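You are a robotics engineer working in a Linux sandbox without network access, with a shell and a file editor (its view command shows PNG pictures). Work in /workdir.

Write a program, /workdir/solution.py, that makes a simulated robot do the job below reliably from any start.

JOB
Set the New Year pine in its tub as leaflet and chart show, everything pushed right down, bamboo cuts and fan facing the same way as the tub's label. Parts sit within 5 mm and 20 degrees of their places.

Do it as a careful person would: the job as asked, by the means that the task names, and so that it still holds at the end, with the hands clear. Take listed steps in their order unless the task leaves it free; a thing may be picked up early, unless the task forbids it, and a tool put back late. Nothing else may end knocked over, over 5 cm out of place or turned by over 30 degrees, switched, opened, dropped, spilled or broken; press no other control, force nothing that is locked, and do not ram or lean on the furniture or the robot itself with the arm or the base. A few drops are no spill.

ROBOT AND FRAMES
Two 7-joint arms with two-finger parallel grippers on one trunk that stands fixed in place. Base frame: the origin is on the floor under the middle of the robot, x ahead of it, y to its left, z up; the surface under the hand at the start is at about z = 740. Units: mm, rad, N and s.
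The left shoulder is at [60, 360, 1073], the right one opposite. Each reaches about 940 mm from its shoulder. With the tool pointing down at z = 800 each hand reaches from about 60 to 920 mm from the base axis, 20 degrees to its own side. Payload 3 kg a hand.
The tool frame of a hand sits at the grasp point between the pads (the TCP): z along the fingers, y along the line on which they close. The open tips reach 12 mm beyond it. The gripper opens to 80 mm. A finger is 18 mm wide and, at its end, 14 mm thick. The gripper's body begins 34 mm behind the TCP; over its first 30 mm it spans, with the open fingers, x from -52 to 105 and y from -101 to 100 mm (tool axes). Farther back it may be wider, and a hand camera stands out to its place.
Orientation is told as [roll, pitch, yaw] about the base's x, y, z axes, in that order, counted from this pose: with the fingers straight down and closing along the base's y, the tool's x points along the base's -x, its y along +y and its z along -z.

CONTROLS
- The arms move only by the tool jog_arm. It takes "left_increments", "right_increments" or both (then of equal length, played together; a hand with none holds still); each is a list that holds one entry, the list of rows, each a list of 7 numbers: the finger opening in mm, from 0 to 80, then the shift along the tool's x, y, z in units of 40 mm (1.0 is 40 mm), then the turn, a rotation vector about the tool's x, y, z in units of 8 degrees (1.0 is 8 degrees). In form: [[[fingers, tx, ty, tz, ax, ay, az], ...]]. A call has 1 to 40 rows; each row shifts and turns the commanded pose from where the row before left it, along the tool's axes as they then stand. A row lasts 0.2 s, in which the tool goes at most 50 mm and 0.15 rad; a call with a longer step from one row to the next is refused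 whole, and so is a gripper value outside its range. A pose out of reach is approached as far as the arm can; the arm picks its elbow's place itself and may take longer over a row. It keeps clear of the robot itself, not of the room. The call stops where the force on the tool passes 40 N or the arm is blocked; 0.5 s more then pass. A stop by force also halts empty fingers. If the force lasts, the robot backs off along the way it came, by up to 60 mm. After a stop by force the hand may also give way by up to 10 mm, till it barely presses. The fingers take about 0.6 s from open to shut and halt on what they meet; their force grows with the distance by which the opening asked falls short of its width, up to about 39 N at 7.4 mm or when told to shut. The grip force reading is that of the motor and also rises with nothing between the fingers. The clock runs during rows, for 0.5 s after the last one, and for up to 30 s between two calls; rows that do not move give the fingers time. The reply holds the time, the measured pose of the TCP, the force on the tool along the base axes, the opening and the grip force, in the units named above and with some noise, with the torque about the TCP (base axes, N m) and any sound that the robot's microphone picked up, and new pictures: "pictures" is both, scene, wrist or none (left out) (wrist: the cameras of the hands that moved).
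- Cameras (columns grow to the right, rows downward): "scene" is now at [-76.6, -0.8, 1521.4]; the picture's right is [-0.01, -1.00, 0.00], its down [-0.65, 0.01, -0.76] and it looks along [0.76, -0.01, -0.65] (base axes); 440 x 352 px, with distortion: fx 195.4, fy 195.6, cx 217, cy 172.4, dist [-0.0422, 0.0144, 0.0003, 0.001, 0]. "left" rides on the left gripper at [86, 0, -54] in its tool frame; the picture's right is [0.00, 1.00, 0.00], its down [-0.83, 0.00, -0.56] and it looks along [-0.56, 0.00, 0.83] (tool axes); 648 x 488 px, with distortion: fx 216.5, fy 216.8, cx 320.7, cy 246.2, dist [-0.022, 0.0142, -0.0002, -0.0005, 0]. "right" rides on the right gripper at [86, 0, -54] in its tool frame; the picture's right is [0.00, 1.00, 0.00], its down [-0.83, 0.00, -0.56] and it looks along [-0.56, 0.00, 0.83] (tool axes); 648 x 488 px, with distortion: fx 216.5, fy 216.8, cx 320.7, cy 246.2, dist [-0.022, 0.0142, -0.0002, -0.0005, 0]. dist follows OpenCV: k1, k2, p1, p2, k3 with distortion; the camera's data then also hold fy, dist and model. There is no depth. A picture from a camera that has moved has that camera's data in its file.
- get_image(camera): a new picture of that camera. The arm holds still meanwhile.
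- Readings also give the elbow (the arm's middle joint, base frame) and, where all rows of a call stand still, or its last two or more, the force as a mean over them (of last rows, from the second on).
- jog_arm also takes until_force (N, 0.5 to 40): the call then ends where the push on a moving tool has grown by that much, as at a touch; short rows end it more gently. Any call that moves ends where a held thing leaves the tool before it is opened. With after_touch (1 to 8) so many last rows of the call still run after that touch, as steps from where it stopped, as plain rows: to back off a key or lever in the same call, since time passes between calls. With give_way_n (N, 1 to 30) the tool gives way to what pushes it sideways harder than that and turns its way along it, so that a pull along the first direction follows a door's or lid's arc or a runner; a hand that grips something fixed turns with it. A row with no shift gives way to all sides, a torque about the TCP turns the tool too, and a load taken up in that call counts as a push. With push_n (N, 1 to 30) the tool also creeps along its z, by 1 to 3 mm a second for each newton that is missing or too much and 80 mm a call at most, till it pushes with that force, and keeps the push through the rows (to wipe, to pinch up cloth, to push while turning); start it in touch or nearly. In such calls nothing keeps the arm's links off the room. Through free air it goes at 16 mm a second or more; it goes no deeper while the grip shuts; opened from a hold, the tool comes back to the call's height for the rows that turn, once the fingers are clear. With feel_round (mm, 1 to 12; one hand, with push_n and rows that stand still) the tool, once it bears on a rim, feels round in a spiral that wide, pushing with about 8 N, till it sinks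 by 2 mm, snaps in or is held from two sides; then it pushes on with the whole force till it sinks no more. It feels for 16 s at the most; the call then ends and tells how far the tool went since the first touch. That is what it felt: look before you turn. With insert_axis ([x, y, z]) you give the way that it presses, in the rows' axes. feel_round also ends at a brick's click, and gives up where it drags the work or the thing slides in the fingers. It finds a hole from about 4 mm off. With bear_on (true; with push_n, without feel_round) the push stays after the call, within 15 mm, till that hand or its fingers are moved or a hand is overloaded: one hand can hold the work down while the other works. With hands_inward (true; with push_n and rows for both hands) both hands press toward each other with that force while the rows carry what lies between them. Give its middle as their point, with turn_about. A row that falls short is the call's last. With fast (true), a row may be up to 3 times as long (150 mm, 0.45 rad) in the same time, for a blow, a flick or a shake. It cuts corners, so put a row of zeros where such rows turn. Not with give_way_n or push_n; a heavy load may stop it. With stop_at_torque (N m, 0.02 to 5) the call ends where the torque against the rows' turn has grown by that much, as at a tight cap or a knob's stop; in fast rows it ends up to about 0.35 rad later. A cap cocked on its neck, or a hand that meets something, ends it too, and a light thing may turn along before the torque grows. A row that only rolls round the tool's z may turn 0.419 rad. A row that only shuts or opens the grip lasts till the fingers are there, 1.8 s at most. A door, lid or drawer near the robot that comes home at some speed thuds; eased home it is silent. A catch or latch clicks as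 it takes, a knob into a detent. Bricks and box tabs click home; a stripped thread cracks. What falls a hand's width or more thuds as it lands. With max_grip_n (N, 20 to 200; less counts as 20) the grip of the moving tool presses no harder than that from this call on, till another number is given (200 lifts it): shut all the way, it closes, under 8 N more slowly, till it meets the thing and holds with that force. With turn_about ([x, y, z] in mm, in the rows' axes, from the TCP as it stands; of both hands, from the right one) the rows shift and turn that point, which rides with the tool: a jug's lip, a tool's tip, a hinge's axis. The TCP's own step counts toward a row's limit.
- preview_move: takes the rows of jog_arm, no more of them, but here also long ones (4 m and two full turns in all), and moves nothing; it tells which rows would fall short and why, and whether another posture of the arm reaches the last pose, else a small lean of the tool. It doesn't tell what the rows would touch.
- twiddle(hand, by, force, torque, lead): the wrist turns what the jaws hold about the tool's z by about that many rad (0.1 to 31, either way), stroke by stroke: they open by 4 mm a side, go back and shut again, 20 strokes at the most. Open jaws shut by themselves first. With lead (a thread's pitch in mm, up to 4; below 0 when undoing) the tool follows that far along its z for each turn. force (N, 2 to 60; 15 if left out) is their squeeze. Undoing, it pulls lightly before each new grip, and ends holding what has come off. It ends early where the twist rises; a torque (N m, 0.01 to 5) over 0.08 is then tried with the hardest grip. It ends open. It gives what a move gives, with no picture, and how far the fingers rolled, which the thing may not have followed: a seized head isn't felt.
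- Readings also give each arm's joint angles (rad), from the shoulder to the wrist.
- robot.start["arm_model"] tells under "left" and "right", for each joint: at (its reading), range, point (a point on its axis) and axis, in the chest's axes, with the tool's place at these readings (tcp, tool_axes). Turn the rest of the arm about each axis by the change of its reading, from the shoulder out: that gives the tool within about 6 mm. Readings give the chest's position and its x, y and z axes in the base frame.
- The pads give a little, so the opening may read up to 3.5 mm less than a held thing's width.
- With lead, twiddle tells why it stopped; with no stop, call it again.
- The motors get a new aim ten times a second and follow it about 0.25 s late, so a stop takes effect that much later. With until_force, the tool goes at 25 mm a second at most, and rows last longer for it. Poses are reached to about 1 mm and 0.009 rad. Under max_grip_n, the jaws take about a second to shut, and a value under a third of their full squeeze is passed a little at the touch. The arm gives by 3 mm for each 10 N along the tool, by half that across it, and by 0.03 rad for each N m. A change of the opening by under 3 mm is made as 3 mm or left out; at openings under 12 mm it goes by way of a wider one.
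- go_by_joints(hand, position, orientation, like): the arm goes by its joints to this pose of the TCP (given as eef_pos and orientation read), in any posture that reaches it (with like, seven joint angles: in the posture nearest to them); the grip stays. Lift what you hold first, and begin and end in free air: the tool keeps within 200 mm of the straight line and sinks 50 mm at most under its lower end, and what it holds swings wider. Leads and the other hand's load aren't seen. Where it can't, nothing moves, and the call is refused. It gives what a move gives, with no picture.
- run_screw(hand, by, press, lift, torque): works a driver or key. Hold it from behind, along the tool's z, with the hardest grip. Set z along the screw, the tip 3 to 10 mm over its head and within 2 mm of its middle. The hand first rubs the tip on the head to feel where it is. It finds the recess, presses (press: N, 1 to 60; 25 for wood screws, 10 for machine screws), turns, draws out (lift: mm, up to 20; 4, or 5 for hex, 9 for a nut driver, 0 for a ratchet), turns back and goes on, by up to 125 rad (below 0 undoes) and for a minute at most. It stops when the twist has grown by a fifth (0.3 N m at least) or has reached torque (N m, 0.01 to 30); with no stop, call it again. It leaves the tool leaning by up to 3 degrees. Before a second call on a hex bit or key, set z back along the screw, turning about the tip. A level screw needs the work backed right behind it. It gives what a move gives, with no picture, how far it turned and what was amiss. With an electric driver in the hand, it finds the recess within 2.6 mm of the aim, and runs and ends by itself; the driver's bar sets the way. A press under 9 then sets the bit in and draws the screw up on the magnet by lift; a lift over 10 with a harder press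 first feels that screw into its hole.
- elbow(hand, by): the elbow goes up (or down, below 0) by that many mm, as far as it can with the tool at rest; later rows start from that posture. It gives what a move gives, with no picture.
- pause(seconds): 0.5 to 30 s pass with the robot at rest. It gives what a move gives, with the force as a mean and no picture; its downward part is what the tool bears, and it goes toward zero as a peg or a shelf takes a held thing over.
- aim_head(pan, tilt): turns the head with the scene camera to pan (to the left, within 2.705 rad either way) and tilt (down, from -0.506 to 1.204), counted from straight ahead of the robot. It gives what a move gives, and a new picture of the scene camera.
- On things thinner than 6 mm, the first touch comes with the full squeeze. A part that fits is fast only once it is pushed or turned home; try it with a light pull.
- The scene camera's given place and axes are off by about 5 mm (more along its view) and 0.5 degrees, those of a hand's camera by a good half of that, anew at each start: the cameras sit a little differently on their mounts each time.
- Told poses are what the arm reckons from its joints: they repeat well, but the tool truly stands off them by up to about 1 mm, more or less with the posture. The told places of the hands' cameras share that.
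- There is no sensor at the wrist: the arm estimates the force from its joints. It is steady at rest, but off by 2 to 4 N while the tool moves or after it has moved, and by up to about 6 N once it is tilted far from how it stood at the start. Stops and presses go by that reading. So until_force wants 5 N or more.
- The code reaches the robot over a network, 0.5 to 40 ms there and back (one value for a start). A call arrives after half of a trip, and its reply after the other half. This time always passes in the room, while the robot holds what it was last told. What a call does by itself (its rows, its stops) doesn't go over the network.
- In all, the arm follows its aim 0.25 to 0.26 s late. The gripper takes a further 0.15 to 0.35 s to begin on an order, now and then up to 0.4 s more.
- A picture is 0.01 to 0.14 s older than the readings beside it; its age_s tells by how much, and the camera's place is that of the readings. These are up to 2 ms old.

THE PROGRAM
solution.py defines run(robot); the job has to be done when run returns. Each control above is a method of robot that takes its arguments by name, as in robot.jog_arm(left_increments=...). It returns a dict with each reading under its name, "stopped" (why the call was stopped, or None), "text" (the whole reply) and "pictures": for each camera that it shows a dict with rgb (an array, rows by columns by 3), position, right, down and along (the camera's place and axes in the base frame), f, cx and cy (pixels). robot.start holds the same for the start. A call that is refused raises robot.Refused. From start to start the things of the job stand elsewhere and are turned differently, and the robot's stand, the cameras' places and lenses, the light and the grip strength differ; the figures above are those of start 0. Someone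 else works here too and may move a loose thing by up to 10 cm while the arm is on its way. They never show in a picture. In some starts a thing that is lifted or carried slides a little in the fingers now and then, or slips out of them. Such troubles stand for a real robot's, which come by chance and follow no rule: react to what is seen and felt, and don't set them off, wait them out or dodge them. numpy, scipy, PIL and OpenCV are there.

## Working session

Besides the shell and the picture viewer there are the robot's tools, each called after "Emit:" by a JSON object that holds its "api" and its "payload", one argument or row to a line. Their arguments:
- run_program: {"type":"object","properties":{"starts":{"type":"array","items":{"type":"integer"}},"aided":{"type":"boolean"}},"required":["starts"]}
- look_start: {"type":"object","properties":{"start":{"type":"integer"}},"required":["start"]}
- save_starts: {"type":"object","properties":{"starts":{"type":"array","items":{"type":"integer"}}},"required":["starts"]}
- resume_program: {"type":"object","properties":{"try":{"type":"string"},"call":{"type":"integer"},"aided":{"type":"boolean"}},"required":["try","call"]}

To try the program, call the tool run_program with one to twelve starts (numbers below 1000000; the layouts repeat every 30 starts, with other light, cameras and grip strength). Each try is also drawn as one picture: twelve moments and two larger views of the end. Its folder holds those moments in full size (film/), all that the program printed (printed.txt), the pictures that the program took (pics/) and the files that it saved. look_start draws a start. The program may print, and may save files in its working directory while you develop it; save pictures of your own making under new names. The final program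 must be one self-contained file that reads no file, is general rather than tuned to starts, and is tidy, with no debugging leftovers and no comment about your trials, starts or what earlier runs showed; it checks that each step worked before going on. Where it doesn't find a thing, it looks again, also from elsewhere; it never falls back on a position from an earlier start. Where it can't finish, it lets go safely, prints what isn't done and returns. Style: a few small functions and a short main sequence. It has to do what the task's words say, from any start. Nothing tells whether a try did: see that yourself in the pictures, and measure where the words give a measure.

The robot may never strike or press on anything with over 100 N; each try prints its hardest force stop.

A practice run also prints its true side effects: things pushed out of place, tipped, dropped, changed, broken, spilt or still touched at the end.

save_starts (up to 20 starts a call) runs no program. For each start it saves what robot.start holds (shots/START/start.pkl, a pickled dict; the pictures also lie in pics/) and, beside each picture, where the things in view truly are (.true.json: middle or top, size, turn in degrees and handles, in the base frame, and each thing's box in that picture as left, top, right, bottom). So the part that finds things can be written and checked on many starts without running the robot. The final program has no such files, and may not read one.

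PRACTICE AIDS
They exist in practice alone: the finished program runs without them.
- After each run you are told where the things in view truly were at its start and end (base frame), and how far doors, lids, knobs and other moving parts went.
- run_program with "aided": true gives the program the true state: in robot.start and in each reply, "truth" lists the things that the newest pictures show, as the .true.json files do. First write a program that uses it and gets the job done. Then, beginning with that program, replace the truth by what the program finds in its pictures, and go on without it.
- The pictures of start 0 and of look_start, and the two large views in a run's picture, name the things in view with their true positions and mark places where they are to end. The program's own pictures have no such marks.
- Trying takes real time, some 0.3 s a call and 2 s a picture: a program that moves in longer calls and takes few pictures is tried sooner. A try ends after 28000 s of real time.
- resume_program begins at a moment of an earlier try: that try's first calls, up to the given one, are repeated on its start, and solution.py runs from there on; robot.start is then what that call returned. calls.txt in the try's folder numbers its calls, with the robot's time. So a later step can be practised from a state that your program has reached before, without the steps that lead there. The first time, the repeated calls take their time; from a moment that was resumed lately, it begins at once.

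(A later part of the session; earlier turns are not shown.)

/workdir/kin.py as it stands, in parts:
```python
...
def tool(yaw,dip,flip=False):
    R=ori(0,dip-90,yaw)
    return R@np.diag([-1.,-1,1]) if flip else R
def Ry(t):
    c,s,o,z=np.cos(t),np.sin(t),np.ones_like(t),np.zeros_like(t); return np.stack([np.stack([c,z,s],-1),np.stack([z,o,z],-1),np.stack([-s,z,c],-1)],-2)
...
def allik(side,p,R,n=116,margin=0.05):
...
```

View /workdir/v.png

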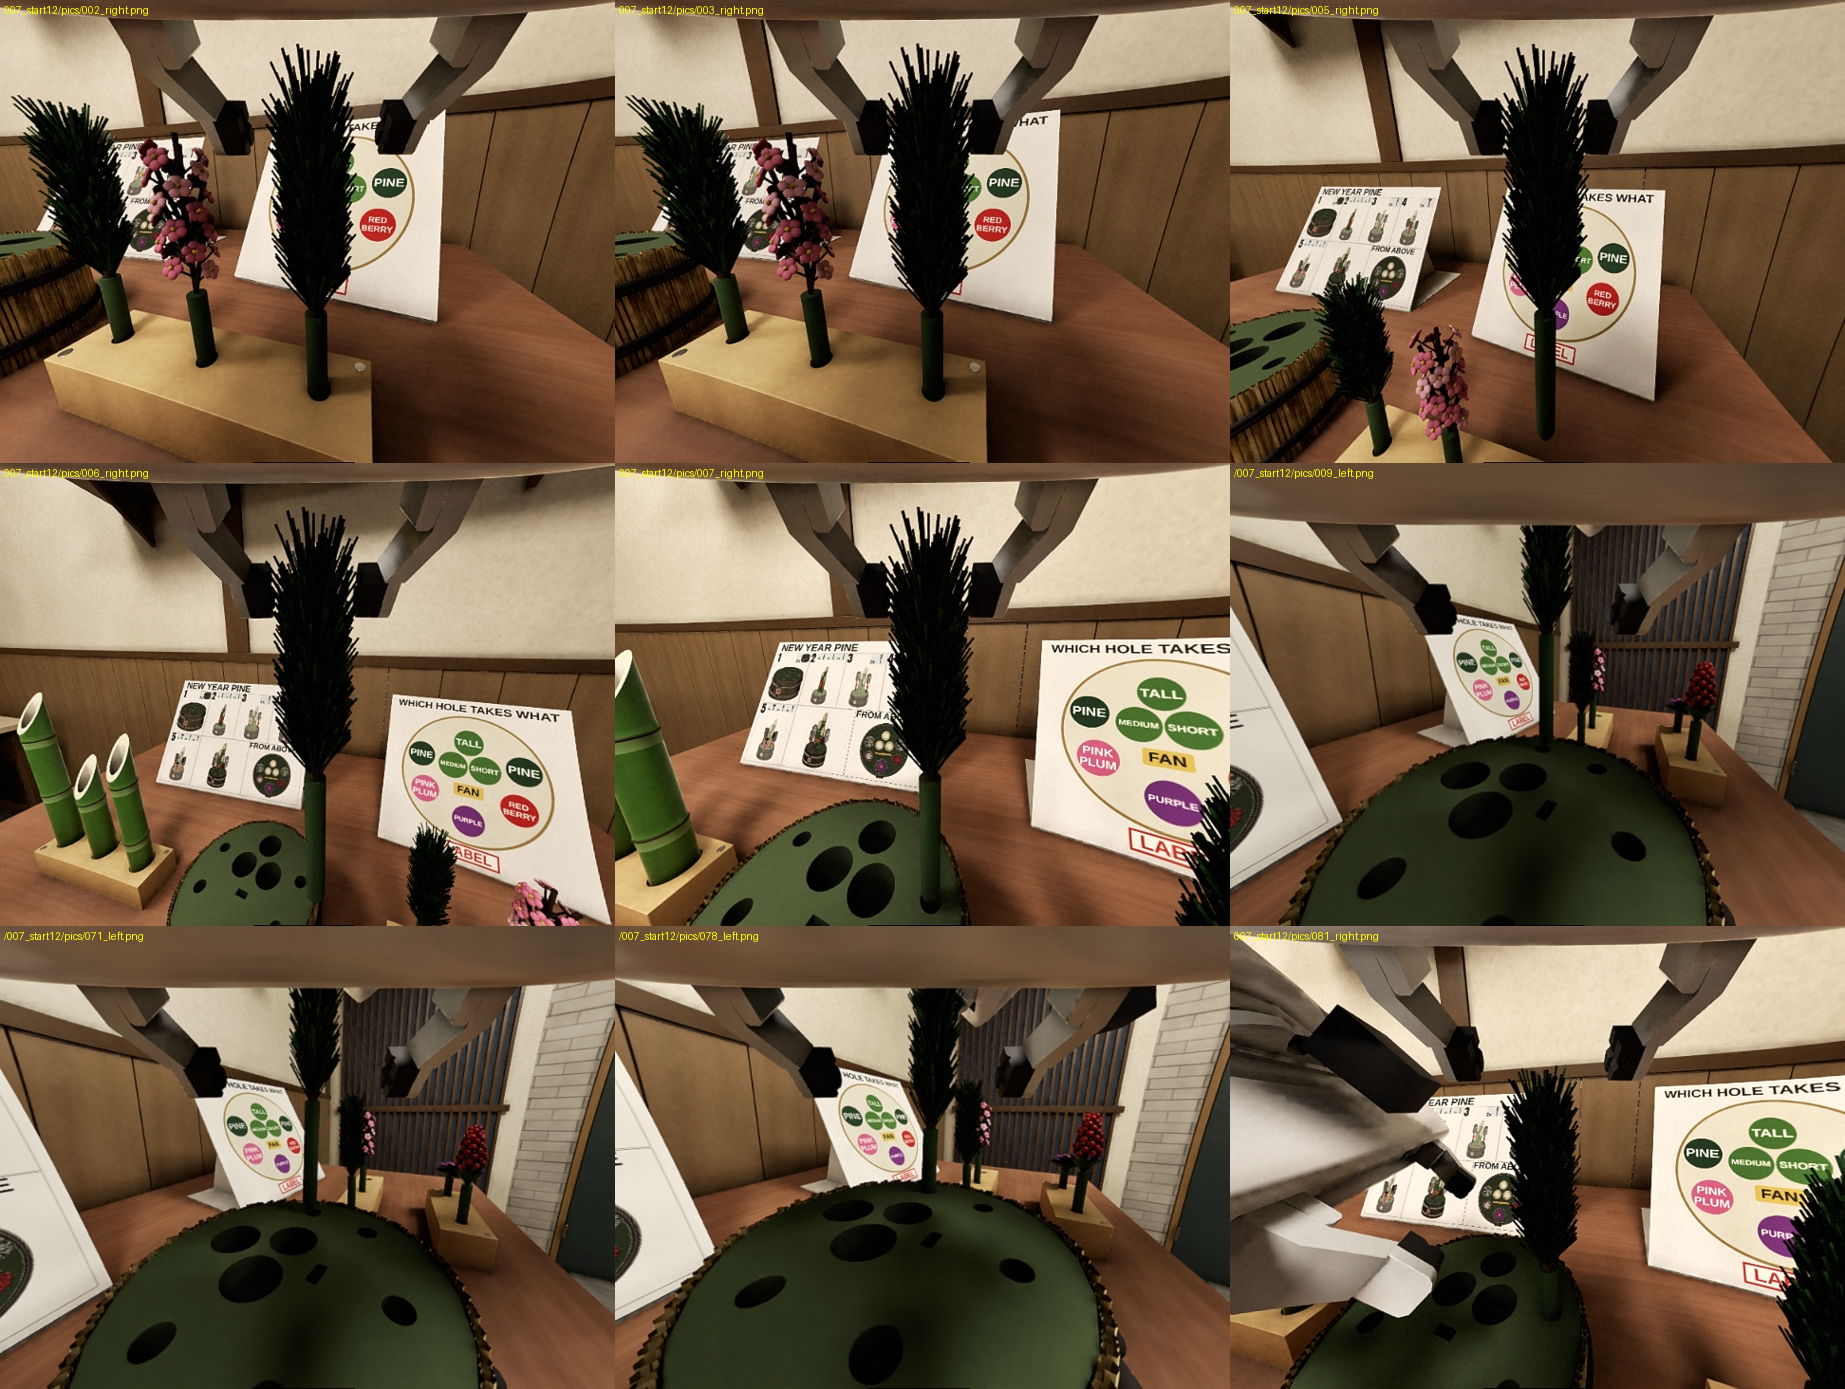

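```bash
cd /workdir
cat > geo.py <<'E'
from kin import *
def boxpts(lo,hi,s=4):
    ax=[np.linspace(a,b,max(2,int((b-a)/s)+1)) for a,b in zip(lo,hi)]
    G=np.stack(np.meshgrid(*ax,indexing='ij'),-1).reshape(-1,3)
    return G[((G==np.array(lo))|(G==np.array(hi))).any(1)]
def fingers(gap):
    P=[]
    for z in np.arange(12,-35,-2.):
        out=14 if z>-4 else min(26,14+(-4-z)*12/18); inn=0 if z>-5 else min(11,(-5-z)*0.3)
        w=9 if z>-5 else 10.5
        for x in (-w,-w/2,0,w/2,w):
            for y in np.linspace(inn,out,5):
                P+= [[x,gap/2+y,z],[x,-gap/2-y,z]]
    return np.array(P)
def body():
    B=boxpts([-1,-101,-115],[1,101,-34],1.0); B=B[np.random.RandomState(0).rand(len(B))<0]
    P=[]
    for b in (34,40,50,60,75,92,110,122):
        w=np.interp(b,[34,40,92,122],[17,20,31,22])
        for y in np.linspace(-102,102,35):
            ww=w if abs(y)<40 else np.interp(abs(y),[40,102],[w,min(w,20)])
            for x in (np.linspace(-ww,ww,7) if b==34 or abs(y)>101 else (-ww,ww)): P.append([x,y,-b])
    P=[np.array(P),boxpts([-52,-13,-80],[-29,13,-44],6)]
    c=boxpts([-12,-14,-12],[12,14,12],8)@Ry(np.array(-0.59)).T+[92,0,-64]; P.append(c)
    P.append(np.linspace([25,0,-93],[82,0,-72],8))
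    t=np.linspace(0,2*np.pi,24,endpoint=False)
    for b,r in ((107,45),(130,45),(160,45),(190,47),(220,48),(255,45)): P.append(np.c_[r*np.cos(t),r*np.sin(t),-b+0*t])
    for b in (115,150):
        for r in (60,88):
            for s in (-25,25): P.append([[-r*.707+s*.707,-r*.707-s*.707,-b]])
    return np.vstack(P)
BODY=body()
def cyl(P,x,y,r,z0,z1):
    a=np.hypot(P[...,0]-x,P[...,1]-y)-r; b=np.maximum(z0-P[...,2],P[...,2]-z1)
    return np.where((a>0)&(b>0),np.hypot(a,b),np.maximum(a,b))
def box(P,lo,hi):
    d=np.maximum(np.array(lo)-P,P-np.array(hi)); return np.linalg.norm(np.maximum(d,0),axis=-1)+np.minimum(d.max(-1),0)
LEN=dict(tall=300,medium=250,short=205,pineL=205,pineR=205,plum=183,berry=163,fan=134,rosette=97)
WID=dict(tall=30,medium=30,short=30,pineL=40,pineR=40,plum=35,berry=34,fan=12,rosette=48)
HOLE=dict(tall=(0,44.5),medium=(-19,10),short=(19,10),pineL=(-60,18),pineR=(60,18),plum=(-53,-30.5),berry=(53,-30.5),fan=(0,-18.5),rosette=(0,-59))
HOME=dict(tall=(770,360),medium=(770,200),short=(770,280),pineL=(770,-200),pineR=(770,-360),plum=(770,-280),berry=(630,-220),fan=(630,220),rosette=(630,-320))
def part(P,n,x,y,z):
    "frame with +x = back"
    L=LEN[n]
    if n in('tall','medium','short'):
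        return np.maximum(cyl(P,x,y,15,z,z+L),(P[...,2]-(z+L-26)-(P[...,0]-x)*52/30)*0.5)
    if n=='fan': return np.minimum(box(P,[x-2.5,y-6,z],[x+2.5,y+6,z+90]),np.maximum(box(P,[x-2.5,y-32,z+88],[x+2.5,y+32,z+134]),(np.abs(P[...,1]-y)-6-(P[...,2]-z-88))*.7))
    if n=='rosette': return np.minimum(cyl(P,x,y,6,z,z+80),cyl(P,x,y,24,z+72,z+97))
    return np.minimum(cyl(P,x,y,6,z,z+100),cyl(P,x,y,{'berry':18.5}.get(n,WID[n]/2),z+100,z+L))
def intub(P,names):
    d=cyl(P,0,0,88,740,842)
    for n in names: d=np.minimum(d,part(P,n,HOLE[n][1],-HOLE[n][0],790))
    return d
def handclear(n,names,h,yaw,dip,up=0,back=0,gap=None):
    R=tool(yaw,dip); f=np.array([np.cos(np.radians(yaw)),np.sin(np.radians(yaw)),0])
    p=np.array([HOLE[n][1],-HOLE[n][0],790+LEN[n]-h+up])-back*f
    F=fingers((gap or WID[n])+6)@R.T+p; B=BODY@R.T+p
    own=part(B,n,HOLE[n][1],-HOLE[n][0],790+up).min()
    return min(intub(np.vstack([F,B]),names).min(),own)
E
cat > t2.py <<'E'
from geo import *
def table(n,names,h,up=0,back=0,gap=None,dips=(25,35,45,55)):
    ys=range(-90,91,15)
    print(f'{n} h{h} up{up} back{back} yaw',*[f'{y:4d}' for y in ys])
    for dip in dips: print(f'{"":15s}dip{dip:3d}',*[f'{min(handclear(n,names,h,y,dip,u,back,gap) for u in (up,(up+60)/2,60)):4.0f}' for y in ys])
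B=['short','medium','tall']
table('medium',['short'],45); table('tall',B[:2],45)
table('pineR',B,15,0,3); table('pineR',B,15,30,3); table('pineL',B,15,0,3); table('pineL',B,12,35,3)
B+=['pineL','pineR']
table('fan',B,62,0,3); B+=['fan']
table('plum',B,15); table('berry',B,25); table('rosette',B+['plum','berry'],10,dips=(35,45,55,65))
E
python3 t2.py
```

```text
medium h45 up0 back0 yaw  -90  -75  -60  -45  -30  -15    0   15   30   45   60   75   90
               dip 25    9    9   11   13    9    5    0   -1   -0   -1    1    1    2
               dip 35    4    6    7   11   10    5    1   -1   -1   -0    2    5    4
               dip 45    2    2    5    7    9    4    0   -2   -1    0    3    2    2
               dip 55   -1    1    3    4    6    4    0   -1   -1    1    3    1   -1
tall h45 up0 back0 yaw  -90  -75  -60  -45  -30  -15    0   15   30   45   60   75   90
               dip 25    1    2    5    5    6    7    2    0    0   -1   -2   -2    1
               dip 35    2    3    5    9   11    9    5    1   -0   -1   -2   -1    1
               dip 45    2    2    5    7   10   11    7    3   -0   -2   -1   -0    2
               dip 55   -1    1    3    4    6   10    8    4    0   -2   -1   -0   -1
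pineR h15 up0 back3 yaw  -90  -75  -60  -45  -30  -15    0   15   30   45   60   75   90
               dip 25  -12  -11  -14  -12  -13   -6   -6   -4    1    5   10   12   12
               dip 35  -11  -11  -14  -14  -13   -7   -6   -3    1    5   10   12   12
               dip 45  -11  -12  -14  -14  -11   -8   -7   -4    0    4    9   11   11
               dip 55  -11  -13  -12  -13  -13   -8   -6   -5   -1    3    9   12   12
pineR h15 up30 back3 yaw  -90  -75  -60  -45  -30  -15    0   15   30   45   60   75   90
               dip 25  -12  -11  -14  -10   -7    5    3    9   12   12   12   12   12
               dip 35  -11  -11  -13  -11   -5    4    5   10   12   12   12   12   12
               dip 45  -11  -12  -14  -13   -5    2    6   10   11   11   11   11   11
               dip 55  -11  -13  -12  -13   -8    1    5    9   12   12   12   12   12
pineL h15 up0 back3 yaw  -90  -75  -60  -45  -30  -15    0   15   30   45   60   75   90
               dip 25   12   11    5   -3  -12  -10  -13  -15  -13  -12  -14  -12  -13
               dip 35   12   11    5   -4  -12  -10  -13  -14  -13  -14  -14  -12  -13
               dip 45   11   11    5   -3  -12  -10  -14  -14  -13  -14  -14  -12  -12
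               dip 55   12   12    5   -3  -12  -12  -14  -14  -13  -13  -12  -13  -11
pineL h12 up35 back3 yaw  -90  -75  -60  -45  -30  -15    0   15   30   45   60   75   90
               dip 25   14   13    8    3   -2   -7   -7   -7   -7   -9  -14  -11  -12
               dip 35   13   12    7    2   -2   -6   -8   -6   -6  -10  -13  -11  -11
               dip 45   14   11    6    1   -2   -7   -8   -7   -5  -10  -14  -12  -11
               dip 55   14   12    6    2   -3   -7   -9   -7   -6  -10  -12  -10   -8
fan h62 up0 back3 yaw  -90  -75  -60  -45  -30  -15    0   15   30   45   60   75   90
               dip 25  -19  -17  -18  -10   -7   -4    2   -4   -7  -10  -18  -17  -19
               dip 35  -19  -17  -18  -15   -7   -4    2   -4   -7  -15  -18  -17  -19
               dip 45  -17  -17  -18  -18   -7   -4    1   -4   -7  -18  -18  -17  -17
               dip 55  -17  -17  -18  -17  -10   -3   -1   -3  -10  -17  -18  -17  -17
plum h15 up0 back0 yaw  -90  -75  -60  -45  -30  -15    0   15   30   45   60   75   90
               dip 25  -13   -6   -8   -5    4   10   11    3    1   -8  -17  -16  -13
               dip 35  -15   -7   -9   -5    4   10   11    3    0   -8  -11  -14  -13
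               dip 45  -15   -9   -9   -5    4   10   11    3    0   -8  -11  -14  -13
               dip 55  -17  -11   -8   -4    4   11   11    3    0   -8  -13  -14  -13
berry h25 up0 back0 yaw  -90  -75  -60  -45  -30  -15    0   15   30   45   60   75   90
               dip 25  -17  -16  -17  -13   -2   -2   -1    4    4   -4   -8   -5  -13
               dip 35  -15  -13  -17  -13   -2   -2   -0    3    4   -5   -8   -7  -15
               dip 45  -13  -13  -14  -13   -4   -2   -1    2    3   -5   -8   -9  -17
               dip 55  -13  -13  -13  -13  -10   -2   -1    1    3   -4   -8  -11  -19
rosette h10 up0 back0 yaw  -90  -75  -60  -45  -30  -15    0   15   30   45   60   75   90
               dip 35  -18  -20  -16  -15   -5    0   -0   -1   -6  -16  -17  -20  -18
               dip 45  -18  -20  -19  -15   -8    0   -0   -1   -9  -16  -19  -20  -18
               dip 55  -18  -19  -19  -15  -14   -0    0   -1  -15  -15  -19  -19  -18
               dip 65  -19  -18  -19  -14  -17   -5    1   -6  -18  -15  -19  -18  -19
```

```bash
cd /workdir; cat >> geo.py <<'E'
def place(tub,u,v):
    a=np.radians(tub[2]); return np.array([tub[0]+v*np.cos(a)+u*np.sin(a),tub[1]+v*np.sin(a)-u*np.cos(a)])
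def nsol(side,p,R):
    Q=allik(side,p,R,n=58,margin=0.08)
    Q=Q[(Q[:,3]>0.75)&(np.abs(Q[:,1])<1.45)&(np.abs(Q[:,0])<1.7)]
    return len(Q)
TUBS=[(x,y,a) for x in (690,775) for y in (-55,45) for a in (-36,-12,12,36)]
E
cat > t3.py <<'E'
from geo import *
def table(side,n,h,dips=(25,35,45,55),ys=range(-90,91,15)):
    print(f'{side:5s} {n:7s} h{h:3d} yaw',*[f'{y:4d}' for y in ys])
    for dip in dips:
        print(f'{"":16s}dip{dip:3d}',*[f'{sum(min(nsol(side,[*place(t,*HOLE[n]),790+LEN[n]-h+u],tool(t[2]+y,dip)) for u in (0,65))<2 for t in TUBS):4d}' for y in ys])
table('left','short',55);table('left','medium',45);table('left','tall',45)
table('right','pineR',15);table('left','pineL',15,(15,25,35,45,55));table('left','pineL',130,(10,15,20));table('left','fan',62)
table('right','plum',15);table('right','berry',15);table('right','rosette',10,(35,45,55,65))
def pick(side,n,h,dips=(25,35,45,55),ys=range(-90,91,15)):
    print(f'PICK {side:5s} {n:7s} ',*[f'{y:4d}' for y in ys])
    for dip in dips: print(f'{"":13s}dip{dip:3d}',*[f'{min(nsol(side,[*HOME[n],748+LEN[n]-h+u],tool(y,dip)) for u in (0,65)):4d}' for y in ys])
pick('left','tall',45);pick('left','short',55);pick('left','fan',62);pick('left','pineL',15)
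E
python3 t3.py
```

```text
left  short   h 55 yaw  -90  -75  -60  -45  -30  -15    0   15   30   45   60   75   90
                dip 25    3    1    0    0    0    0    0    1    4    6    8   11   13
                dip 35    3    1    0    0    0    0    0    1    4    5    8   11   12
                dip 45    3    1    0    0    0    0    1    1    4    4    8   12   12
                dip 55    3    1    0    0    0    0    1    1    4    5    8   11   12
left  medium  h 45 yaw  -90  -75  -60  -45  -30  -15    0   15   30   45   60   75   90
                dip 25    4    2    0    0    0    0    0    1    1    4    8   10   12
                dip 35    4    2    0    0    0    0    0    1    1    4    8   11   12
                dip 45    4    2    1    0    0    0    0    1    1    4    8   10   12
                dip 55    4    2    1    0    0    0    0    1    2    4    7   10   12
left  tall    h 45 yaw  -90  -75  -60  -45  -30  -15    0   15   30   45   60   75   90
                dip 25    6    2    1    0    0    0    0    1    4    8    9   12   15
                dip 35    6    3    2    0    0    0    1    1    4    8   11   12   15
                dip 45    6    4    2    1    0    0    1    2    5    8   11   12   15
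                dip 55    7    5    3    1    1    0    2    4    6    9   11   13   15
right pineR   h 15 yaw  -90  -75  -60  -45  -30  -15    0   15   30   45   60   75   90
                dip 25   12    8    4    3    1    0    0    0    0    0    1    2    5
                dip 35   12    8    4    1    1    0    0    0    0    0    1    2    5
                dip 45   11    9    5    2    1    0    0    0    0    0    1    2    4
                dip 55   11    8    5    2    1    0    0    0    0    1    2    2    4
left  pineL   h 15 yaw  -90  -75  -60  -45  -30  -15    0   15   30   45   60   75   90
                dip 15    5    3    5    1    2    3    2    3    1    4    5    8   12
                dip 25    5    2    1    0    0    0    0    0    1    4    4    8   12
                dip 35    5    2    1    0    0    0    0    0    1    4    5    9   12
                dip 45    4    2    2    0    0    0    0    0    1    2    5    9   12
                dip 55    4    2    2    1    0    0    0    0    1    2    5    8   12
left  pineL   h130 yaw  -90  -75  -60  -45  -30  -15    0   15   30   45   60   75   90
                dip 10    6    4    6    3    4    7    9   10    9   13   16   16   16
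                dip 15    6    3    6    3    5    7    7    7    8   11   13   16   15
                dip 20    6    3    6    3    3    4    3    4    2    5    8   12   13
left  fan     h 62 yaw  -90  -75  -60  -45  -30  -15    0   15   30   45   60   75   90
                dip 25    2    2    2    2    1    3    1    3    3    5    8   10   13
                dip 35    2    1    0    0    0    0    0    1    3    4    7    9   12
                dip 45    2    1    0    0    0    0    0    1    1    4    7    8   12
                dip 55    2    0    0    0    0    0    0    1    1    4    5    8   10
right plum    h 15 yaw  -90  -75  -60  -45  -30  -15    0   15   30   45   60   75   90
                dip 25   12   10    8    6    4    2    1    0    0    0    0    0    1
                dip 35   12    9    8    6    4    2    1    0    0    0    0    0    1
                dip 45   12    9    8    6    4    2    1    0    0    0    0    0    1
                dip 55   12    8    8    5    4    3    1    1    0    0    0    0    1
right berry   h 15 yaw  -90  -75  -60  -45  -30  -15    0   15   30   45   60   75   90
                dip 25    9    8    5    2    1    0    0    0    0    0    0    1    2
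                dip 35    9    7    4    1    1    0    0    0    0    0    0    1    2
                dip 45    8    4    4    1    0    0    0    0    0    0    0    1    2
                dip 55    7    4    3    1    0    0    0    0    0    0    0    1    2
right rosette h 10 yaw  -90  -75  -60  -45  -30  -15    0   15   30   45   60   75   90
                dip 35   10    8    5    3    1    1    0    0    0    0    0    0    1
                dip 45    9    7    5    3    1    1    0    0    0    0    0    0    0
                dip 55    8    5    4    2    1    0    0    0    0    0    0    0    0
                dip 65    7    4    4    1    1    0    0    0    0    0    0    0    0
PICK left  tall      -90  -75  -60  -45  -30  -15    0   15   30   45   60   75   90
             dip 25    9   11   13   19   46   28   20   22   44   17   11    8    5
             dip 35    9   10   13   18   23   46   47   47   22   18   14   10    6
             dip 45   10   11   13   16   17   20   21   22   18   16   13   11    7
             dip 55   10   10   12   14   16   16   17   16   15   13   11   11    8
PICK left  short     -90  -75  -60  -45  -30  -15    0   15   30   45   60   75   90
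             dip 25    7   10   14   33   36   13    6   18   33    9    6    4    3
             dip 35    9   11   16   23   60   25   21   50   25   14    8    6    4
             dip 45    9   12   14   19   29   44   42   34   21   16   10    7    5
             dip 55   10   11   14   16   18   20   20   18   16   13   11    9    6
PICK left  fan       -90  -75  -60  -45  -30  -15    0   15   30   45   60   75   90
             dip 25   11   13   34   15   12    0    6   20   54   10    8    6    1
             dip 35   14   17   35   34   21    0   13   24   64   20   13    6    4
             dip 45   14   18   30   53   28   25   24   48   39   20   14    8    5
             dip 55   14   17   21   43   56   43   50   42   25   18   14   10    7
PICK left  pineL     -90  -75  -60  -45  -30  -15    0   15   30   45   60   75   90
             dip 25    0    6   14   23   21   14    6    0    0    0    0    0    0
             dip 35    0    7   11   13   13   11    5    0    0    0    0    0    0
             dip 45    0    0    8   10   10    7    0    0    0    0    0    0    0
             dip 55    0    0    0    0    0    0    0    0    0    0    0    0    0
```

```bash
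cd /workdir
cat > arm.py <<'E'
import numpy as np, cv2, pickle
from scipy.spatial.transform import Rotation as Rot
R0=np.diag([-1.,1,-1]); UP=np.array([0,0,1.])
def tool(yaw,dip): return Rot.from_euler('xyz',[0,dip-90,yaw],degrees=True).as_matrix()@R0
def fwd(yaw): return np.array([np.cos(np.radians(yaw)),np.sin(np.radians(yaw)),0])
class Arm:
    def __init__(s,robot,side):
        s.robot=robot; s.side=side; s.gap=80.; s.read(robot.start); s.cp,s.cR=s.p,s.R
    def read(s,r):
        s.r=r; s.p=np.array(r[s.side+'_eef_pos'],float)
        s.R=Rot.from_euler('xyz',r[s.side+'_orientation']).as_matrix()@R0
        s.f=np.array(r[s.side+'_wrist_force']); s.q=np.array(r[s.side+'_joint angles'])
        return r
    def rows(s,way,step=40,turn=0.13):
        p,R=s.cp,s.cR; out=[]
        for (p1,R1) in way:
            p1=np.array(p1,float); R1=R if R1 is None else R1
            rv=Rot.from_matrix(R.T@R1).as_rotvec()
            n=int(max(1,np.ceil(np.linalg.norm(p1-p)/step),np.ceil(np.linalg.norm(rv)/turn)))
            for i in range(n):
                Ri=R@Rot.from_rotvec(rv*i/n).as_matrix()
                out.append([s.gap,*(Ri.T@(p1-p)/n/40),*(np.degrees(rv)/n/8)])
            p,R=p1,R1
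        s.cp,s.cR=p,R
        return [[float(x) for x in r] for r in out]
    def go(s,*way,step=40,tag='',**kw):
        rows=s.rows(way,step)
        for i in range(0,len(rows),40):
            r=s.read(s.robot.jog_arm(**{s.side+'_increments':[rows[i:i+40]]},**kw))
            if r['stopped']: break
        e=s.p-s.cp; rv=np.degrees(Rot.from_matrix(s.R@s.cR.T).as_rotvec())
        print(tag,s.side[0],r['clock'],s.p,'e',e.round(1),'r',rv.round(1),'F',s.f,'g',r[s.side+'_finger_gap'],r[s.side+'_grasp_force'],'q',s.q.round(1),r['stopped'] or '')
        if r['stopped'] or np.linalg.norm(e)>4: print('   !!',[l for l in r['text'].split('\n') if not l.startswith(('left_','right_','chest','head','clock','truth'))][:3])
        if r['stopped'] or np.linalg.norm(e)>4: s.cp,s.cR=s.p,s.R
        return r
    def grip(s,gap,**kw):
        s.gap=gap
        r=s.read(s.robot.jog_arm(**{s.side+'_increments':[[[gap,0,0,0,0,0,0]]]},**kw))
        print('grip',s.side[0],r[s.side+'_finger_gap'],r[s.side+'_grasp_force'],s.f,r['stopped'] or '')
        return r
def truth(r,name):
    return [(t['centre'],t['yaw'],t['tilt'],t['foot_top_z']) for t in r.get('truth',[]) if name in t['name']]
def hole(tub,u,v):
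    (x,y,_),yaw=tub[0],np.radians(tub[1])
    return np.array([x+u*np.cos(yaw)-v*np.sin(yaw),y+u*np.sin(yaw)+v*np.cos(yaw),840])
E
cat > aided.py <<'E'
# name side home hole len width h dip back pickyaw placeyaw
P=[('tall','left',(770,360),(0,44.5),300,30,70,35,2,-20,-20),
('short','left',(770,280),(19,10),205,30,65,30,4,-3,-3),
('medium','left',(770,200),(-19,10),250,30,60,32,3,-50,-50),
('pine','right',(771.5,-357),(60,18),205,40,25,40,2,15,55),
('pine2','right',(773,-198),(-60,18),205,40,42,28,3,10,-65),
('fan','left',(629,220),(0,-18.5),134,12,60,38,5,0,0),
('rosette','right',(630,-320),(0,-59),97,48,10,45,0,10,0),
('berry','right',(630,-220),(53,-30.5),163,34,22,45,0,10,20),
('plum','right',(770,-280),(-53,-30.5),183,35,22,45,0,10,5)]
def run(robot):
    A={s:Arm(robot,s) for s in ('left','right')}
    park={'left':([480,330,1150],tool(0,60)),'right':([480,-330,1150],tool(0,60))}
    for s in A: A[s].go((A[s].p+[0,0,40],None),park[s])
    tub=truth(robot.start,'tub')[0]
    for name,side,home,uv,L,W,h,dip,back,y0,y1 in P:
        print('=====',name); a=A[side]; nm=name.strip('2')
        def log(r,tag):
            for t in truth(r,nm):
                c=a.p+back*fwd(yaw)+(h-L/2)*UP
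                if np.linalg.norm(c-t[0])<60: print('  TRUE',tag,name,'off',(t[0]-c).round(1),'yaw',t[1],'tilt',t[2],'foot',t[3][0])
        yaw=y0; R=tool(y0,dip); g=np.array([*home,748+L-h])-back*fwd(y0); a.gap=min(80,W+24)
        pre=g-70*fwd(y0)+15*UP
        a.go(([*pre[:2],max(pre[2]+60,1040)],R),(pre,R),tag='pre')
        a.go((g,R),step=20,tag='at')
        a.grip(0,pictures='wrist')
        a.go((g+45*UP,R),step=15,tag='out')
        foot=895 if side=='left' else 965
        top=g+(foot-748)*UP
        r=a.go((top,R),(top-80*fwd(0),R),tag='up',pictures='wrist'); log(r,'up')
        if name=='pine2':
            m=np.array([500,0,1080.]); b=A['left']
            a.go((m+[50,-150,40],tool(45,dip)),(m-back*fwd(90),tool(90,dip)),tag='meet')
            h2,dip2=12,40; m2=m+(h-h2)*UP; b.gap=64
            b.go((m2+[0,150,60],tool(-90,dip2)),(m2+[0,60,20],tool(-90,dip2)),tag='meet',pictures='both')
            b.go((m2,None),step=15,tag='take'); b.grip(0); a.grip(60)
            a.go((m-80*fwd(90),None),park['right'],tag='away')
            a,side,h,dip,back,yaw=b,'left',h2,dip2,0,-90
            r=robot.get_image(camera='left'); log(r,'taken'); foot=895
            a.go(([520,150,foot+L-h],tool(-60,dip)))
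        tub=(truth(r,'tub') or [tub])[0]
        yaw=tub[1]+90+y1; R=tool(yaw,dip); t=hole(tub,*uv)+(L-h)*UP-back*fwd(yaw)
        pre=t-90*fwd(yaw)
        r=a.go((pre+(foot-840)*UP,R),(pre+20*UP,R),tag='prehover',pictures='wrist'); log(r,'pre')
        t2=(truth(r,'tub') or [tub])[0]
        if t2[:2]!=tub[:2]:
            print('TUB MOVED',tub,t2); tub=t2
            yaw=tub[1]+90+y1; R=tool(yaw,dip); t=hole(tub,*uv)+(L-h)*UP-back*fwd(yaw); pre=t-90*fwd(yaw)
        r=a.go((pre+20*UP,R),(t+15*UP,R),(t+8*UP,R),step=25,tag='hover',pictures='wrist'); log(r,'hover')
        r=a.go((t-75*UP,R),step=5,until_force=8,tag='down',pictures='wrist'); log(r,'down'); print('  DEPTH',name,round(t[2]-a.p[2],1))
        a.grip(W+7)
        r=a.go((a.p-50*fwd(yaw)+8*UP,R),(a.p-90*fwd(yaw)+60*UP,R),step=20,tag='off',pictures='wrist')
        print('  END',name,[(np.round(np.array(x[0])-hole(tub,*uv),1),x[1]-tub[1],x[2],x[3]) for x in truth(r,nm)],tub,truth(r,'tub'))
        a.go(([*a.p[:2],1150],R),park[side],tag='park')
E
cat arm.py aided.py > solution.py
```

```text
(no output)
```

Emit:
{"api": "run_program", "payload": {
  "starts": [12],
  "aided": true
}}

```text
start 12: the program ran to its end; ended at 226 s after 109 calls; force stops 2, the hardest at 57 N; side effects: none; picture: runs/008_start12/film.png
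truly, at the start (base frame, mm): straw tub middle [760.0, -3.0, 790.0], turned -96.0 degrees; tall bamboo middle [770.0, 360.0, 898.0], turned -90.0 degrees; medium bamboo middle [770.0, 200.0, 873.0], turned -90.0 degrees; short bamboo middle [770.0, 280.0, 850.0], turned -90.0 degrees; pine sprig middle [772.0, -199.0, 851.0], turned -90.0 degrees; pine sprig middle [770.0, -358.0, 851.0], turned -90.0 degrees; gold fan middle [629.0, 220.0, 815.0], turned -90.0 degrees; plum blossom sprig middle [770.0, -280.0, 839.0], turned -90.0 degrees; red berry sprig middle [630.0, -220.0, 829.0], turned -90.0 degrees; purple rosette middle [630.0, -320.0, 796.0], turned -90.0 degrees
truly, at the end (base frame, mm): straw tub middle [760.0, -3.0, 790.0], turned -96.0 degrees; tall bamboo middle [936.0, 59.0, 755.0], turned -7.0 degrees; medium bamboo middle [839.0, 171.0, 755.0], turned 114.0 degrees; short bamboo middle [770.0, -22.0, 892.0], turned -87.0 degrees; pine sprig middle [772.0, -199.0, 851.0], turned -90.0 degrees; pine sprig middle [884.0, -59.0, 760.0], turned -8.0 degrees; gold fan middle [745.0, 0.0, 857.0], turned -95.0 degrees; plum blossom sprig middle [740.0, 52.0, 882.0], turned -102.0 degrees; red berry sprig middle [729.0, -50.0, 872.0], turned -100.0 degrees; purple rosette middle [705.0, 4.0, 838.0], turned -108.0 degrees
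 954.0])] ([760.0, -3.0, 790.0], -96.0, 0, [740.0, 840.0]) [([760.0, -3.0, 790.0], -96.0, 0, [740.0, 840.0])]
park r 201.3 [ 479.1 -330.1 1149.3] e [-0.9 -0.1 -0.7] r [ 0.2 -0.   0.1] F [ 0.9 -0.2  0.1] g 40.6 0.0 q [-0.8 -1.   0.8  2.6  0.9  1.  -0.6] 
===== plum
pre r 203.8 [ 700.3 -292.9  923.6] e [-0.8 -0.7 -0.4] r [-0.1  0.  -0.2] F [ 0.8 -0.2 -1.3] g 59.5 0.0 q [-2.  -0.7  2.2  2.1  2.1  0.4 -1.6] 
at r 205.2 [ 769.4 -280.1  908.7] e [-0.6 -0.1 -0.3] r [-0.1  0.3 -0.1] F [ 1.6 -0.2 -2.2] g 59.5 0.1 q [-2.2 -0.9  2.2  1.8  1.9  0.4 -1.4] 
grip r 33.8 22.8 [ 1.7 -0.3 -2.3] 
out r 208.1 [ 769.1 -280.3  953.3] e [-0.9 -0.3 -0.7] r [-0.1  0.2 -0.1] F [ 0.2  1.8 -1.6] g 33.8 22.7 q [-2.1 -0.8  2.2  1.9  1.8  0.4 -1.3] 
up r 210.8 [ 689.4 -280.4 1125.5] e [-0.6 -0.4 -0.5] r [-0.1 -0.1 -0.1] F [-1.1  0.3 -1.4] g 33.8 23.0 q [-1.4 -0.4  1.5  2.2  1.2  0.3 -0.9] 
  TRUE up plum off [0.6 0.4 0. ] yaw -90.0 tilt 0 foot 964.0
prehover r 213.8 [ 645.    54.7 1020.6] e [-0.2  0.2 -0.4] r [ 0.2 -0.1  0.4] F [0.1 1.5 0. ] g 33.8 23.2 q [-1.3 -1.1  1.8  1.9  1.1  0.5  0.2] 
  TRUE pre plum off [ 1.   0.3 -0.1] yaw -101.0 tilt 0 foot 860.0
hover r 216.2 [ 733.9   52.3 1008.7] e [-1.3 -0.6 -0.3] r [0.1 0.  0.3] F [ 2.6  1.5 -1. ] g 33.8 23.0 q [-1.6 -1.2  1.9  1.6  1.1  0.5  0.2] 
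  TRUE hover plum off [ 1.1 -0.3  0.8] yaw -101.0 tilt 0 foot 848.0
down r 219.6 [734.7  52.8 950.6] e [-0.5 -0.1 24.6] r [0.1 0.  0.3] F [1.8 1.3 0.3] g 33.8 23.1 q [-1.6 -1.3  1.9  1.6  1.1  0.4  0.2] stopped in row 14 (right hand): the force on the tool changed by as much as was asked; the commanded pose now lies on the row's line, as far along as the tool got
   !! ["right joints allow a turn about the tool's z of: [1.92, -5.061]", 'stops so far: 2, the hardest at 57 N', "stopped in row 14 (right hand): the force on the tool changed by as much as was asked; the commanded pose now lies on the row's line, as far along as the tool got"]
  TRUE down plum off [1.3 0.2 0.9] yaw -101.0 tilt 1 foot 790.0
  DEPTH plum 50.4
grip r 41.8 0.0 [ 1.1  1.5 -0.7] 
off r 222.7 [ 644.2   54.1 1010.5] e [-0.4 -0.3  0. ] r [ 0.1  0.  -0.2] F [ 1.5  2.3 -2. ] g 41.8 0.1 q [-1.3 -1.1  1.8  1.9  1.1  0.5  0.2] 
  END plum [(array([ 4.8, -0.9, 42. ]), -6.0, 2, [790.0, 973.0])] ([760.0, -3.0, 790.0], -96.0, 0, [740.0, 840.0]) [([760.0, -3.0, 790.0], -96.0, 0, [740.0, 840.0])]
park r 226.2 [ 477.4 -329.1 1149.8] e [-2.6  0.9 -0.2] r [-0.  -0.1 -0.2] F [0.7 1.2 0.2] g 41.8 0.1 q [-0.7 -1.   0.7  2.6  0.8  0.9 -0.5]
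```

```bash
cd /workdir; grep -v "^   !!" runs/008_start12/printed.txt | cut -c1-215 | sed 's/ q \[[^]]*\]//; s/\[ */[/g; s/  */ /g' | grep -vE "^(park|pre |at |off )" | head -82
```

```text
 l 1.8 [480.3 330. 1149.3] e [0.3 0. -0.7] r [-0.2 -0. -0.3] F [1.3 0.3 -0.9] g 80.0 0.0 
 r 3.5 [479.5 -330.3 1149.9] e [-0.5 -0.3 -0.1] r [0.2 -0.3 0. ] F [-0.5 0.7 -0.9] g 80.0 0.1 
===== tall
grip l 29.4 23.4 [2. 1.3 -1.4] 
out l 10.2 [768.7 360.8 1022.6] e [0.6 0.1 -0.4] r [0.1 0.3 -0.1] F [1.7 1.1 -1.9] g 29.4 22.6 
up l 11.8 [689. 359.8 1124.8] e [0.9 -0.9 -0.2] r [0. 0.3 -0.1] F [2.7 0.8 -1.8] g 29.4 23.3 
 TRUE up tall off [-0.9 -1.1 0.2] yaw -90.0 tilt 0 foot 895.0
prehover l 15.2 [721.4 32.3 1089.9] e [-0.2 -0.4 -0.1] r [0.1 -0. -0.1] F [2.2 1.7 -1.5] g 29.4 22.8 
 TRUE pre tall off [-1.2 -1.4 -0.9] yaw -96.0 tilt 0 foot 859.0
hover l 16.9 [802.3 -6.7 1078.1] e [-0.2 0.1 0.1] r [0.1 -0. -0. ] F [2.3 1.7 -0.7] g 29.4 22.3 
 TRUE hover tall off [-2.1 -1.4 -1.1] yaw -96.0 tilt 0 foot 847.0
down l 18.3 [802.5 -6.9 1071.3] e [0. -0.1 76.3] r [0.1 -0.1 -0.1] F [1.8 1.4 -0.3] g 29.4 23.1 stopped in row 4 (left hand): the force on the tool changed by as much a
 TRUE down tall off [-2.3 -1.2 -1.3] yaw -96.0 tilt 0 foot 840.0
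 DEPTH tall -1.3
grip l 37.4 0.0 [2.1 1.1 -0.6] 
 END tall [(array([137.7, 65.7, -81. ]), 88.0, 91, [736.0, 782.0])] ([760.0, -3.0, 790.0], -96.0, 0, [740.0, 840.0]) [([760.0, -3.0, 790.0], -96.0, 0, [740.0, 840.0])]
===== short
grip l 29.3 23.3 [1.2 1.8 -1.6] 
out l 31.7 [764.7 279.6 931.8] e [-1.3 -0.6 -1.2] r [-0.1 0.3 -0.3] F [1.4 2. -2.6] g 29.3 22.6 
up l 33.2 [685.1 280.7 1033.3] e [-0.9 0.5 -1.7] r [-0.2 0.2 0.1] F [2.6 1.6 -2.3] g 29.2 22.4 
 TRUE up short off [1.9 -2.5 2.2] yaw -90.0 tilt 1 foot 895.0
prehover l 35.6 [673.8 -8.7 1000.3] e [-1.3 -0.5 0.3] r [-0.1 -0.1 -0.2] F [1.9 2.1 -1.5] g 29.2 23.1 
 TRUE pre short off [0.2 -2.7 1.2] yaw -96.0 tilt 1 foot 862.0
hover l 37.3 [763.1 -23. 987.5] e [-0.9 -0.7 -0.5] r [0. 0.2 -0.1] F [0.9 1.8 -1.4] g 29.2 23.0 
 TRUE hover short off [0.9 -2.4 1. ] yaw -96.0 tilt 1 foot 849.0
down l 40.8 [762.7 -21.5 929. ] e [-1.3 0.8 24. ] r [0.6 0.1 0.1] F [3.5 4.1 0.3] g 29.2 22.6 stopped in row 15 (left hand): the force on the tool changed by as much as was as
 TRUE down short off [1.3 -1.9 1.5] yaw -94.0 tilt 2 foot 790.0
 DEPTH short 51.0
grip l 37.2 0.0 [2.2 2.2 -0.5] 
 END short [(array([2. , 0.9, 52. ]), 9.0, 0, [790.0, 995.0])] ([760.0, -3.0, 790.0], -96.0, 0, [740.0, 840.0]) [([760.0, -3.0, 790.0], -96.0, 0, [740.0, 840.0])]
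===== medium
grip l 29.2 22.8 [2.9 0.6 -0.2] 
out l 55.6 [767.6 203.3 981.4] e [-0.5 1. -1.6] r [0.2 -0.1 -0.2] F [3. 0.1 -2.3] g 29.2 22.8 
up l 57.2 [687.2 202.8 1084.5] e [-0.9 0.5 -0.5] r [0.1 -0.2 -0.1] F [3.5 0.2 -1.1] g 29.2 22.5 
 TRUE up medium off [-0.1 -1.5 0.5] yaw -90.0 tilt 0 foot 895.0
prehover l 58.7 [719.2 93.3 1048.2] e [-0.7 1.3 -1.8] r [-0. 0.1 0.2] F [4.2 1. -0.3] g 29.2 22.7 
 TRUE pre medium off [0.1 -1.8 0.8] yaw -96.0 tilt 0 foot 859.0
hover l 60.5 [769.1 17.8 1037.1] e [-1.2 0.5 -0.9] r [0. -0.2 -0.1] F [3.2 0.3 -0.8] g 29.2 23.0 
 TRUE hover medium off [0.2 -2.3 0.9] yaw -96.0 tilt 0 foot 848.0
down l 61.8 [769.1 17.6 1029.1] e [-1.2 0.3 74.1] r [0. -0. -0.1] F [3.5 0.5 -0.8] g 29.2 22.9 stopped in row 4 (left hand): the force on the tool changed by as much a
 TRUE down medium off [-0.8 -2.1 0.9] yaw -96.0 tilt 0 foot 840.0
 DEPTH medium 0.9
grip l 37.2 0.0 [3.5 0.9 -1.9] 
 END medium [(array([67.1, 156.1, -85. ]), 210.0, 90, [737.0, 772.0])] ([760.0, -3.0, 790.0], -96.0, 0, [740.0, 840.0]) [([760.0, -3.0, 790.0], -96.0, 0, [740.0, 840.0])]
===== pine
grip r 38.4 23.0 [0.8 0.2 -0.9] 
out r 75.7 [769.9 -356.6 973. ] e [0.3 0.9 0. ] r [0.1 0. 0.2] F [1.7 0.1 -1.5] g 38.4 23.3 
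up r 77.8 [690.1 -355.3 1145.1] e [0.5 2.2 0.1] r [0. -0. 0.2] F [0.9 2.6 -1.3] g 38.4 23.0 
 TRUE up pine off [-2. -2.2 0.4] yaw -90.0 tilt 1 foot 965.0
prehover r 80.1 [712.5 -134. 1040.9] e [1.2 -0. 0.9] r [0.1 -0.1 0.2] F [-1. -0.1 -2.8] g 38.3 23.1 
 TRUE pre pine off [-0.8 -2.5 0.6] yaw -56.0 tilt 1 foot 861.0
hover r 81.8 [770.7 -65. 1028.8] e [0.4 1.1 0.8] r [0.1 -0.1 0.2] F [0.2 1. -1.4] g 38.3 22.7 
 TRUE hover pine off [-1. -2.5 -0.3] yaw -56.0 tilt 1 foot 849.0
down r 83.3 [770.8 -66.3 1020. ] e [0.5 -0.2 75. ] r [0. -0.2 0.2] F [0.5 0.4 -0.9] g 38.3 23.1 stopped in row 4 (right hand): the force on the tool changed by as much 
 TRUE down pine off [-1.1 -3.2 -0.5] yaw -56.0 tilt 1 foot 840.0
 DEPTH pine 0.0
grip r 47.3 0.0 [0.8 0.8 -1.3] 
 END pine [(array([0.4, -134.4, 11. ]), 6.0, 2, [747.0, 954.0]), (array([112.4, 5.6, -80. ]), 88.0, 90, [735.0, 785.0])] ([760.0, -3.0, 790.0], -96.0, 0, [740.0, 840.0]) [([760.0, -3.0, 790.0], -96.0, 0, [74
===== pine2
grip r 0.0 16.1 [-4.3 1.2 -1. ] 
out r 97.7 [715.3 -205.4 924.6] e [-54.7 -6.9 -31.4] r [-0.2 4.7 -0.9] F [-6.3 1.1 -1.2] g 0.0 0.0 stopped in row 3 (right hand): the force on the tool passed its limit at
up r 100.0 [687.7 -198.2 1128.1] e [-2.3 0.3 0.1] r [-0.1 -0.7 0.2] F [0.4 0.6 -2.5] g 0.0 0.0 
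meet r 103.0 [496.6 -3.6 1076.3] e [-3.4 -0.6 -3.7] r [0.1 -0.9 0.4] F [-1.1 0.3 -1.3] g 0.0 0.0 
meet l 106.8 [499.5 59.8 1132.1] e [-0.5 -0.2 2.1] r [-0. -0.1 -0.2] F [4. -1. 0.] g 64.2 0.0 
take l 108.4 [499.6 -0. 1111.9] e [-0.4 -0. 1.9] r [0.1 -0.1 -0. ] F [3.4 -1.5 0.4] g 64.2 0.1 
grip l 0.0 16.5 [3. 0.1 0.1] 
grip r 60.0 0.0 [-0.6 0.5 -1.8] 
away r 115.7 [479.8 -329.9 1151.8] e [-0.2 0.1 1.8] r [-0.4 0.1 -0.1] F [0.5 1.3 -1. ] g 60.0 0.0 
 l 117.3 [519.3 150.2 1088.1] e [-0.7 0.2 0.1] r [-0. -0. -0.2] F [3.2 0. 0.2] g 0.0 16.5 
prehover l 119.3 [755.1 139.2 1053.1] e [0.2 -0.7 0.1] r [0.1 0.1 -0.2] F [3.3 -0.2 0.1] g 0.0 16.3 
hover l 121.1 [783.7 54.5 1041.7] e [-0.5 -0.3 0.7] r [0.1 0.1 -0.2] F [3.4 1.4 0. ] g 0.0 16.6 
down l 125.0 [784. 54.5 959.5] e [-0.2 -0.3 1.5] r [0.1 0. -0.1] F [2.6 -0.1 -0.3] g 0.0 16.8 
 DEPTH pine2 73.5
grip l 47.3 0.1 [2.7 -0.1 -0.4] 
 END pine2 [(array([-12.2, -253.8, 11. ]), 6.0, 2, [747.0, 954.0]), (array([99.8, -113.8, -80. ]), 88.0, 90, [735.0, 785.0]), (array([282.8, 160.2, 33. ]), 9.0, 0, [740.0, 1005.0])] ([760.0, -3.0, 790.0], -9
===== fan
grip l 11.5 23.1 [1.5 2.5 -0.5] 
out l 141.2 [623.4 220.4 867.6] e [-0.6 0.4 0.6] r [-0.1 0.2 -0.1] F [0.6 1.3 -1.5] g 11.5 22.9 
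up l 143.0 [543.4 220.5 969.5] e [-0.6 0.5 0.5] r [-0.1 -0. -0.1] F [1.1 2. -1.8] g 11.5 22.6 
 TRUE up fan off [0.6 0.5 -0.5] yaw -90.0 tilt 2 foot 895.0
prehover l 144.9 [645.3 8.1 935.4] e [-1.8 -0.8 1.4] r [-0.1 -0.2 -0. ] F [2.5 1.7 -1.3] g 11.5 22.9 
 TRUE pre fan off [-0.3 0.4 -0.4] yaw -96.0 tilt 2 foot 861.0
```

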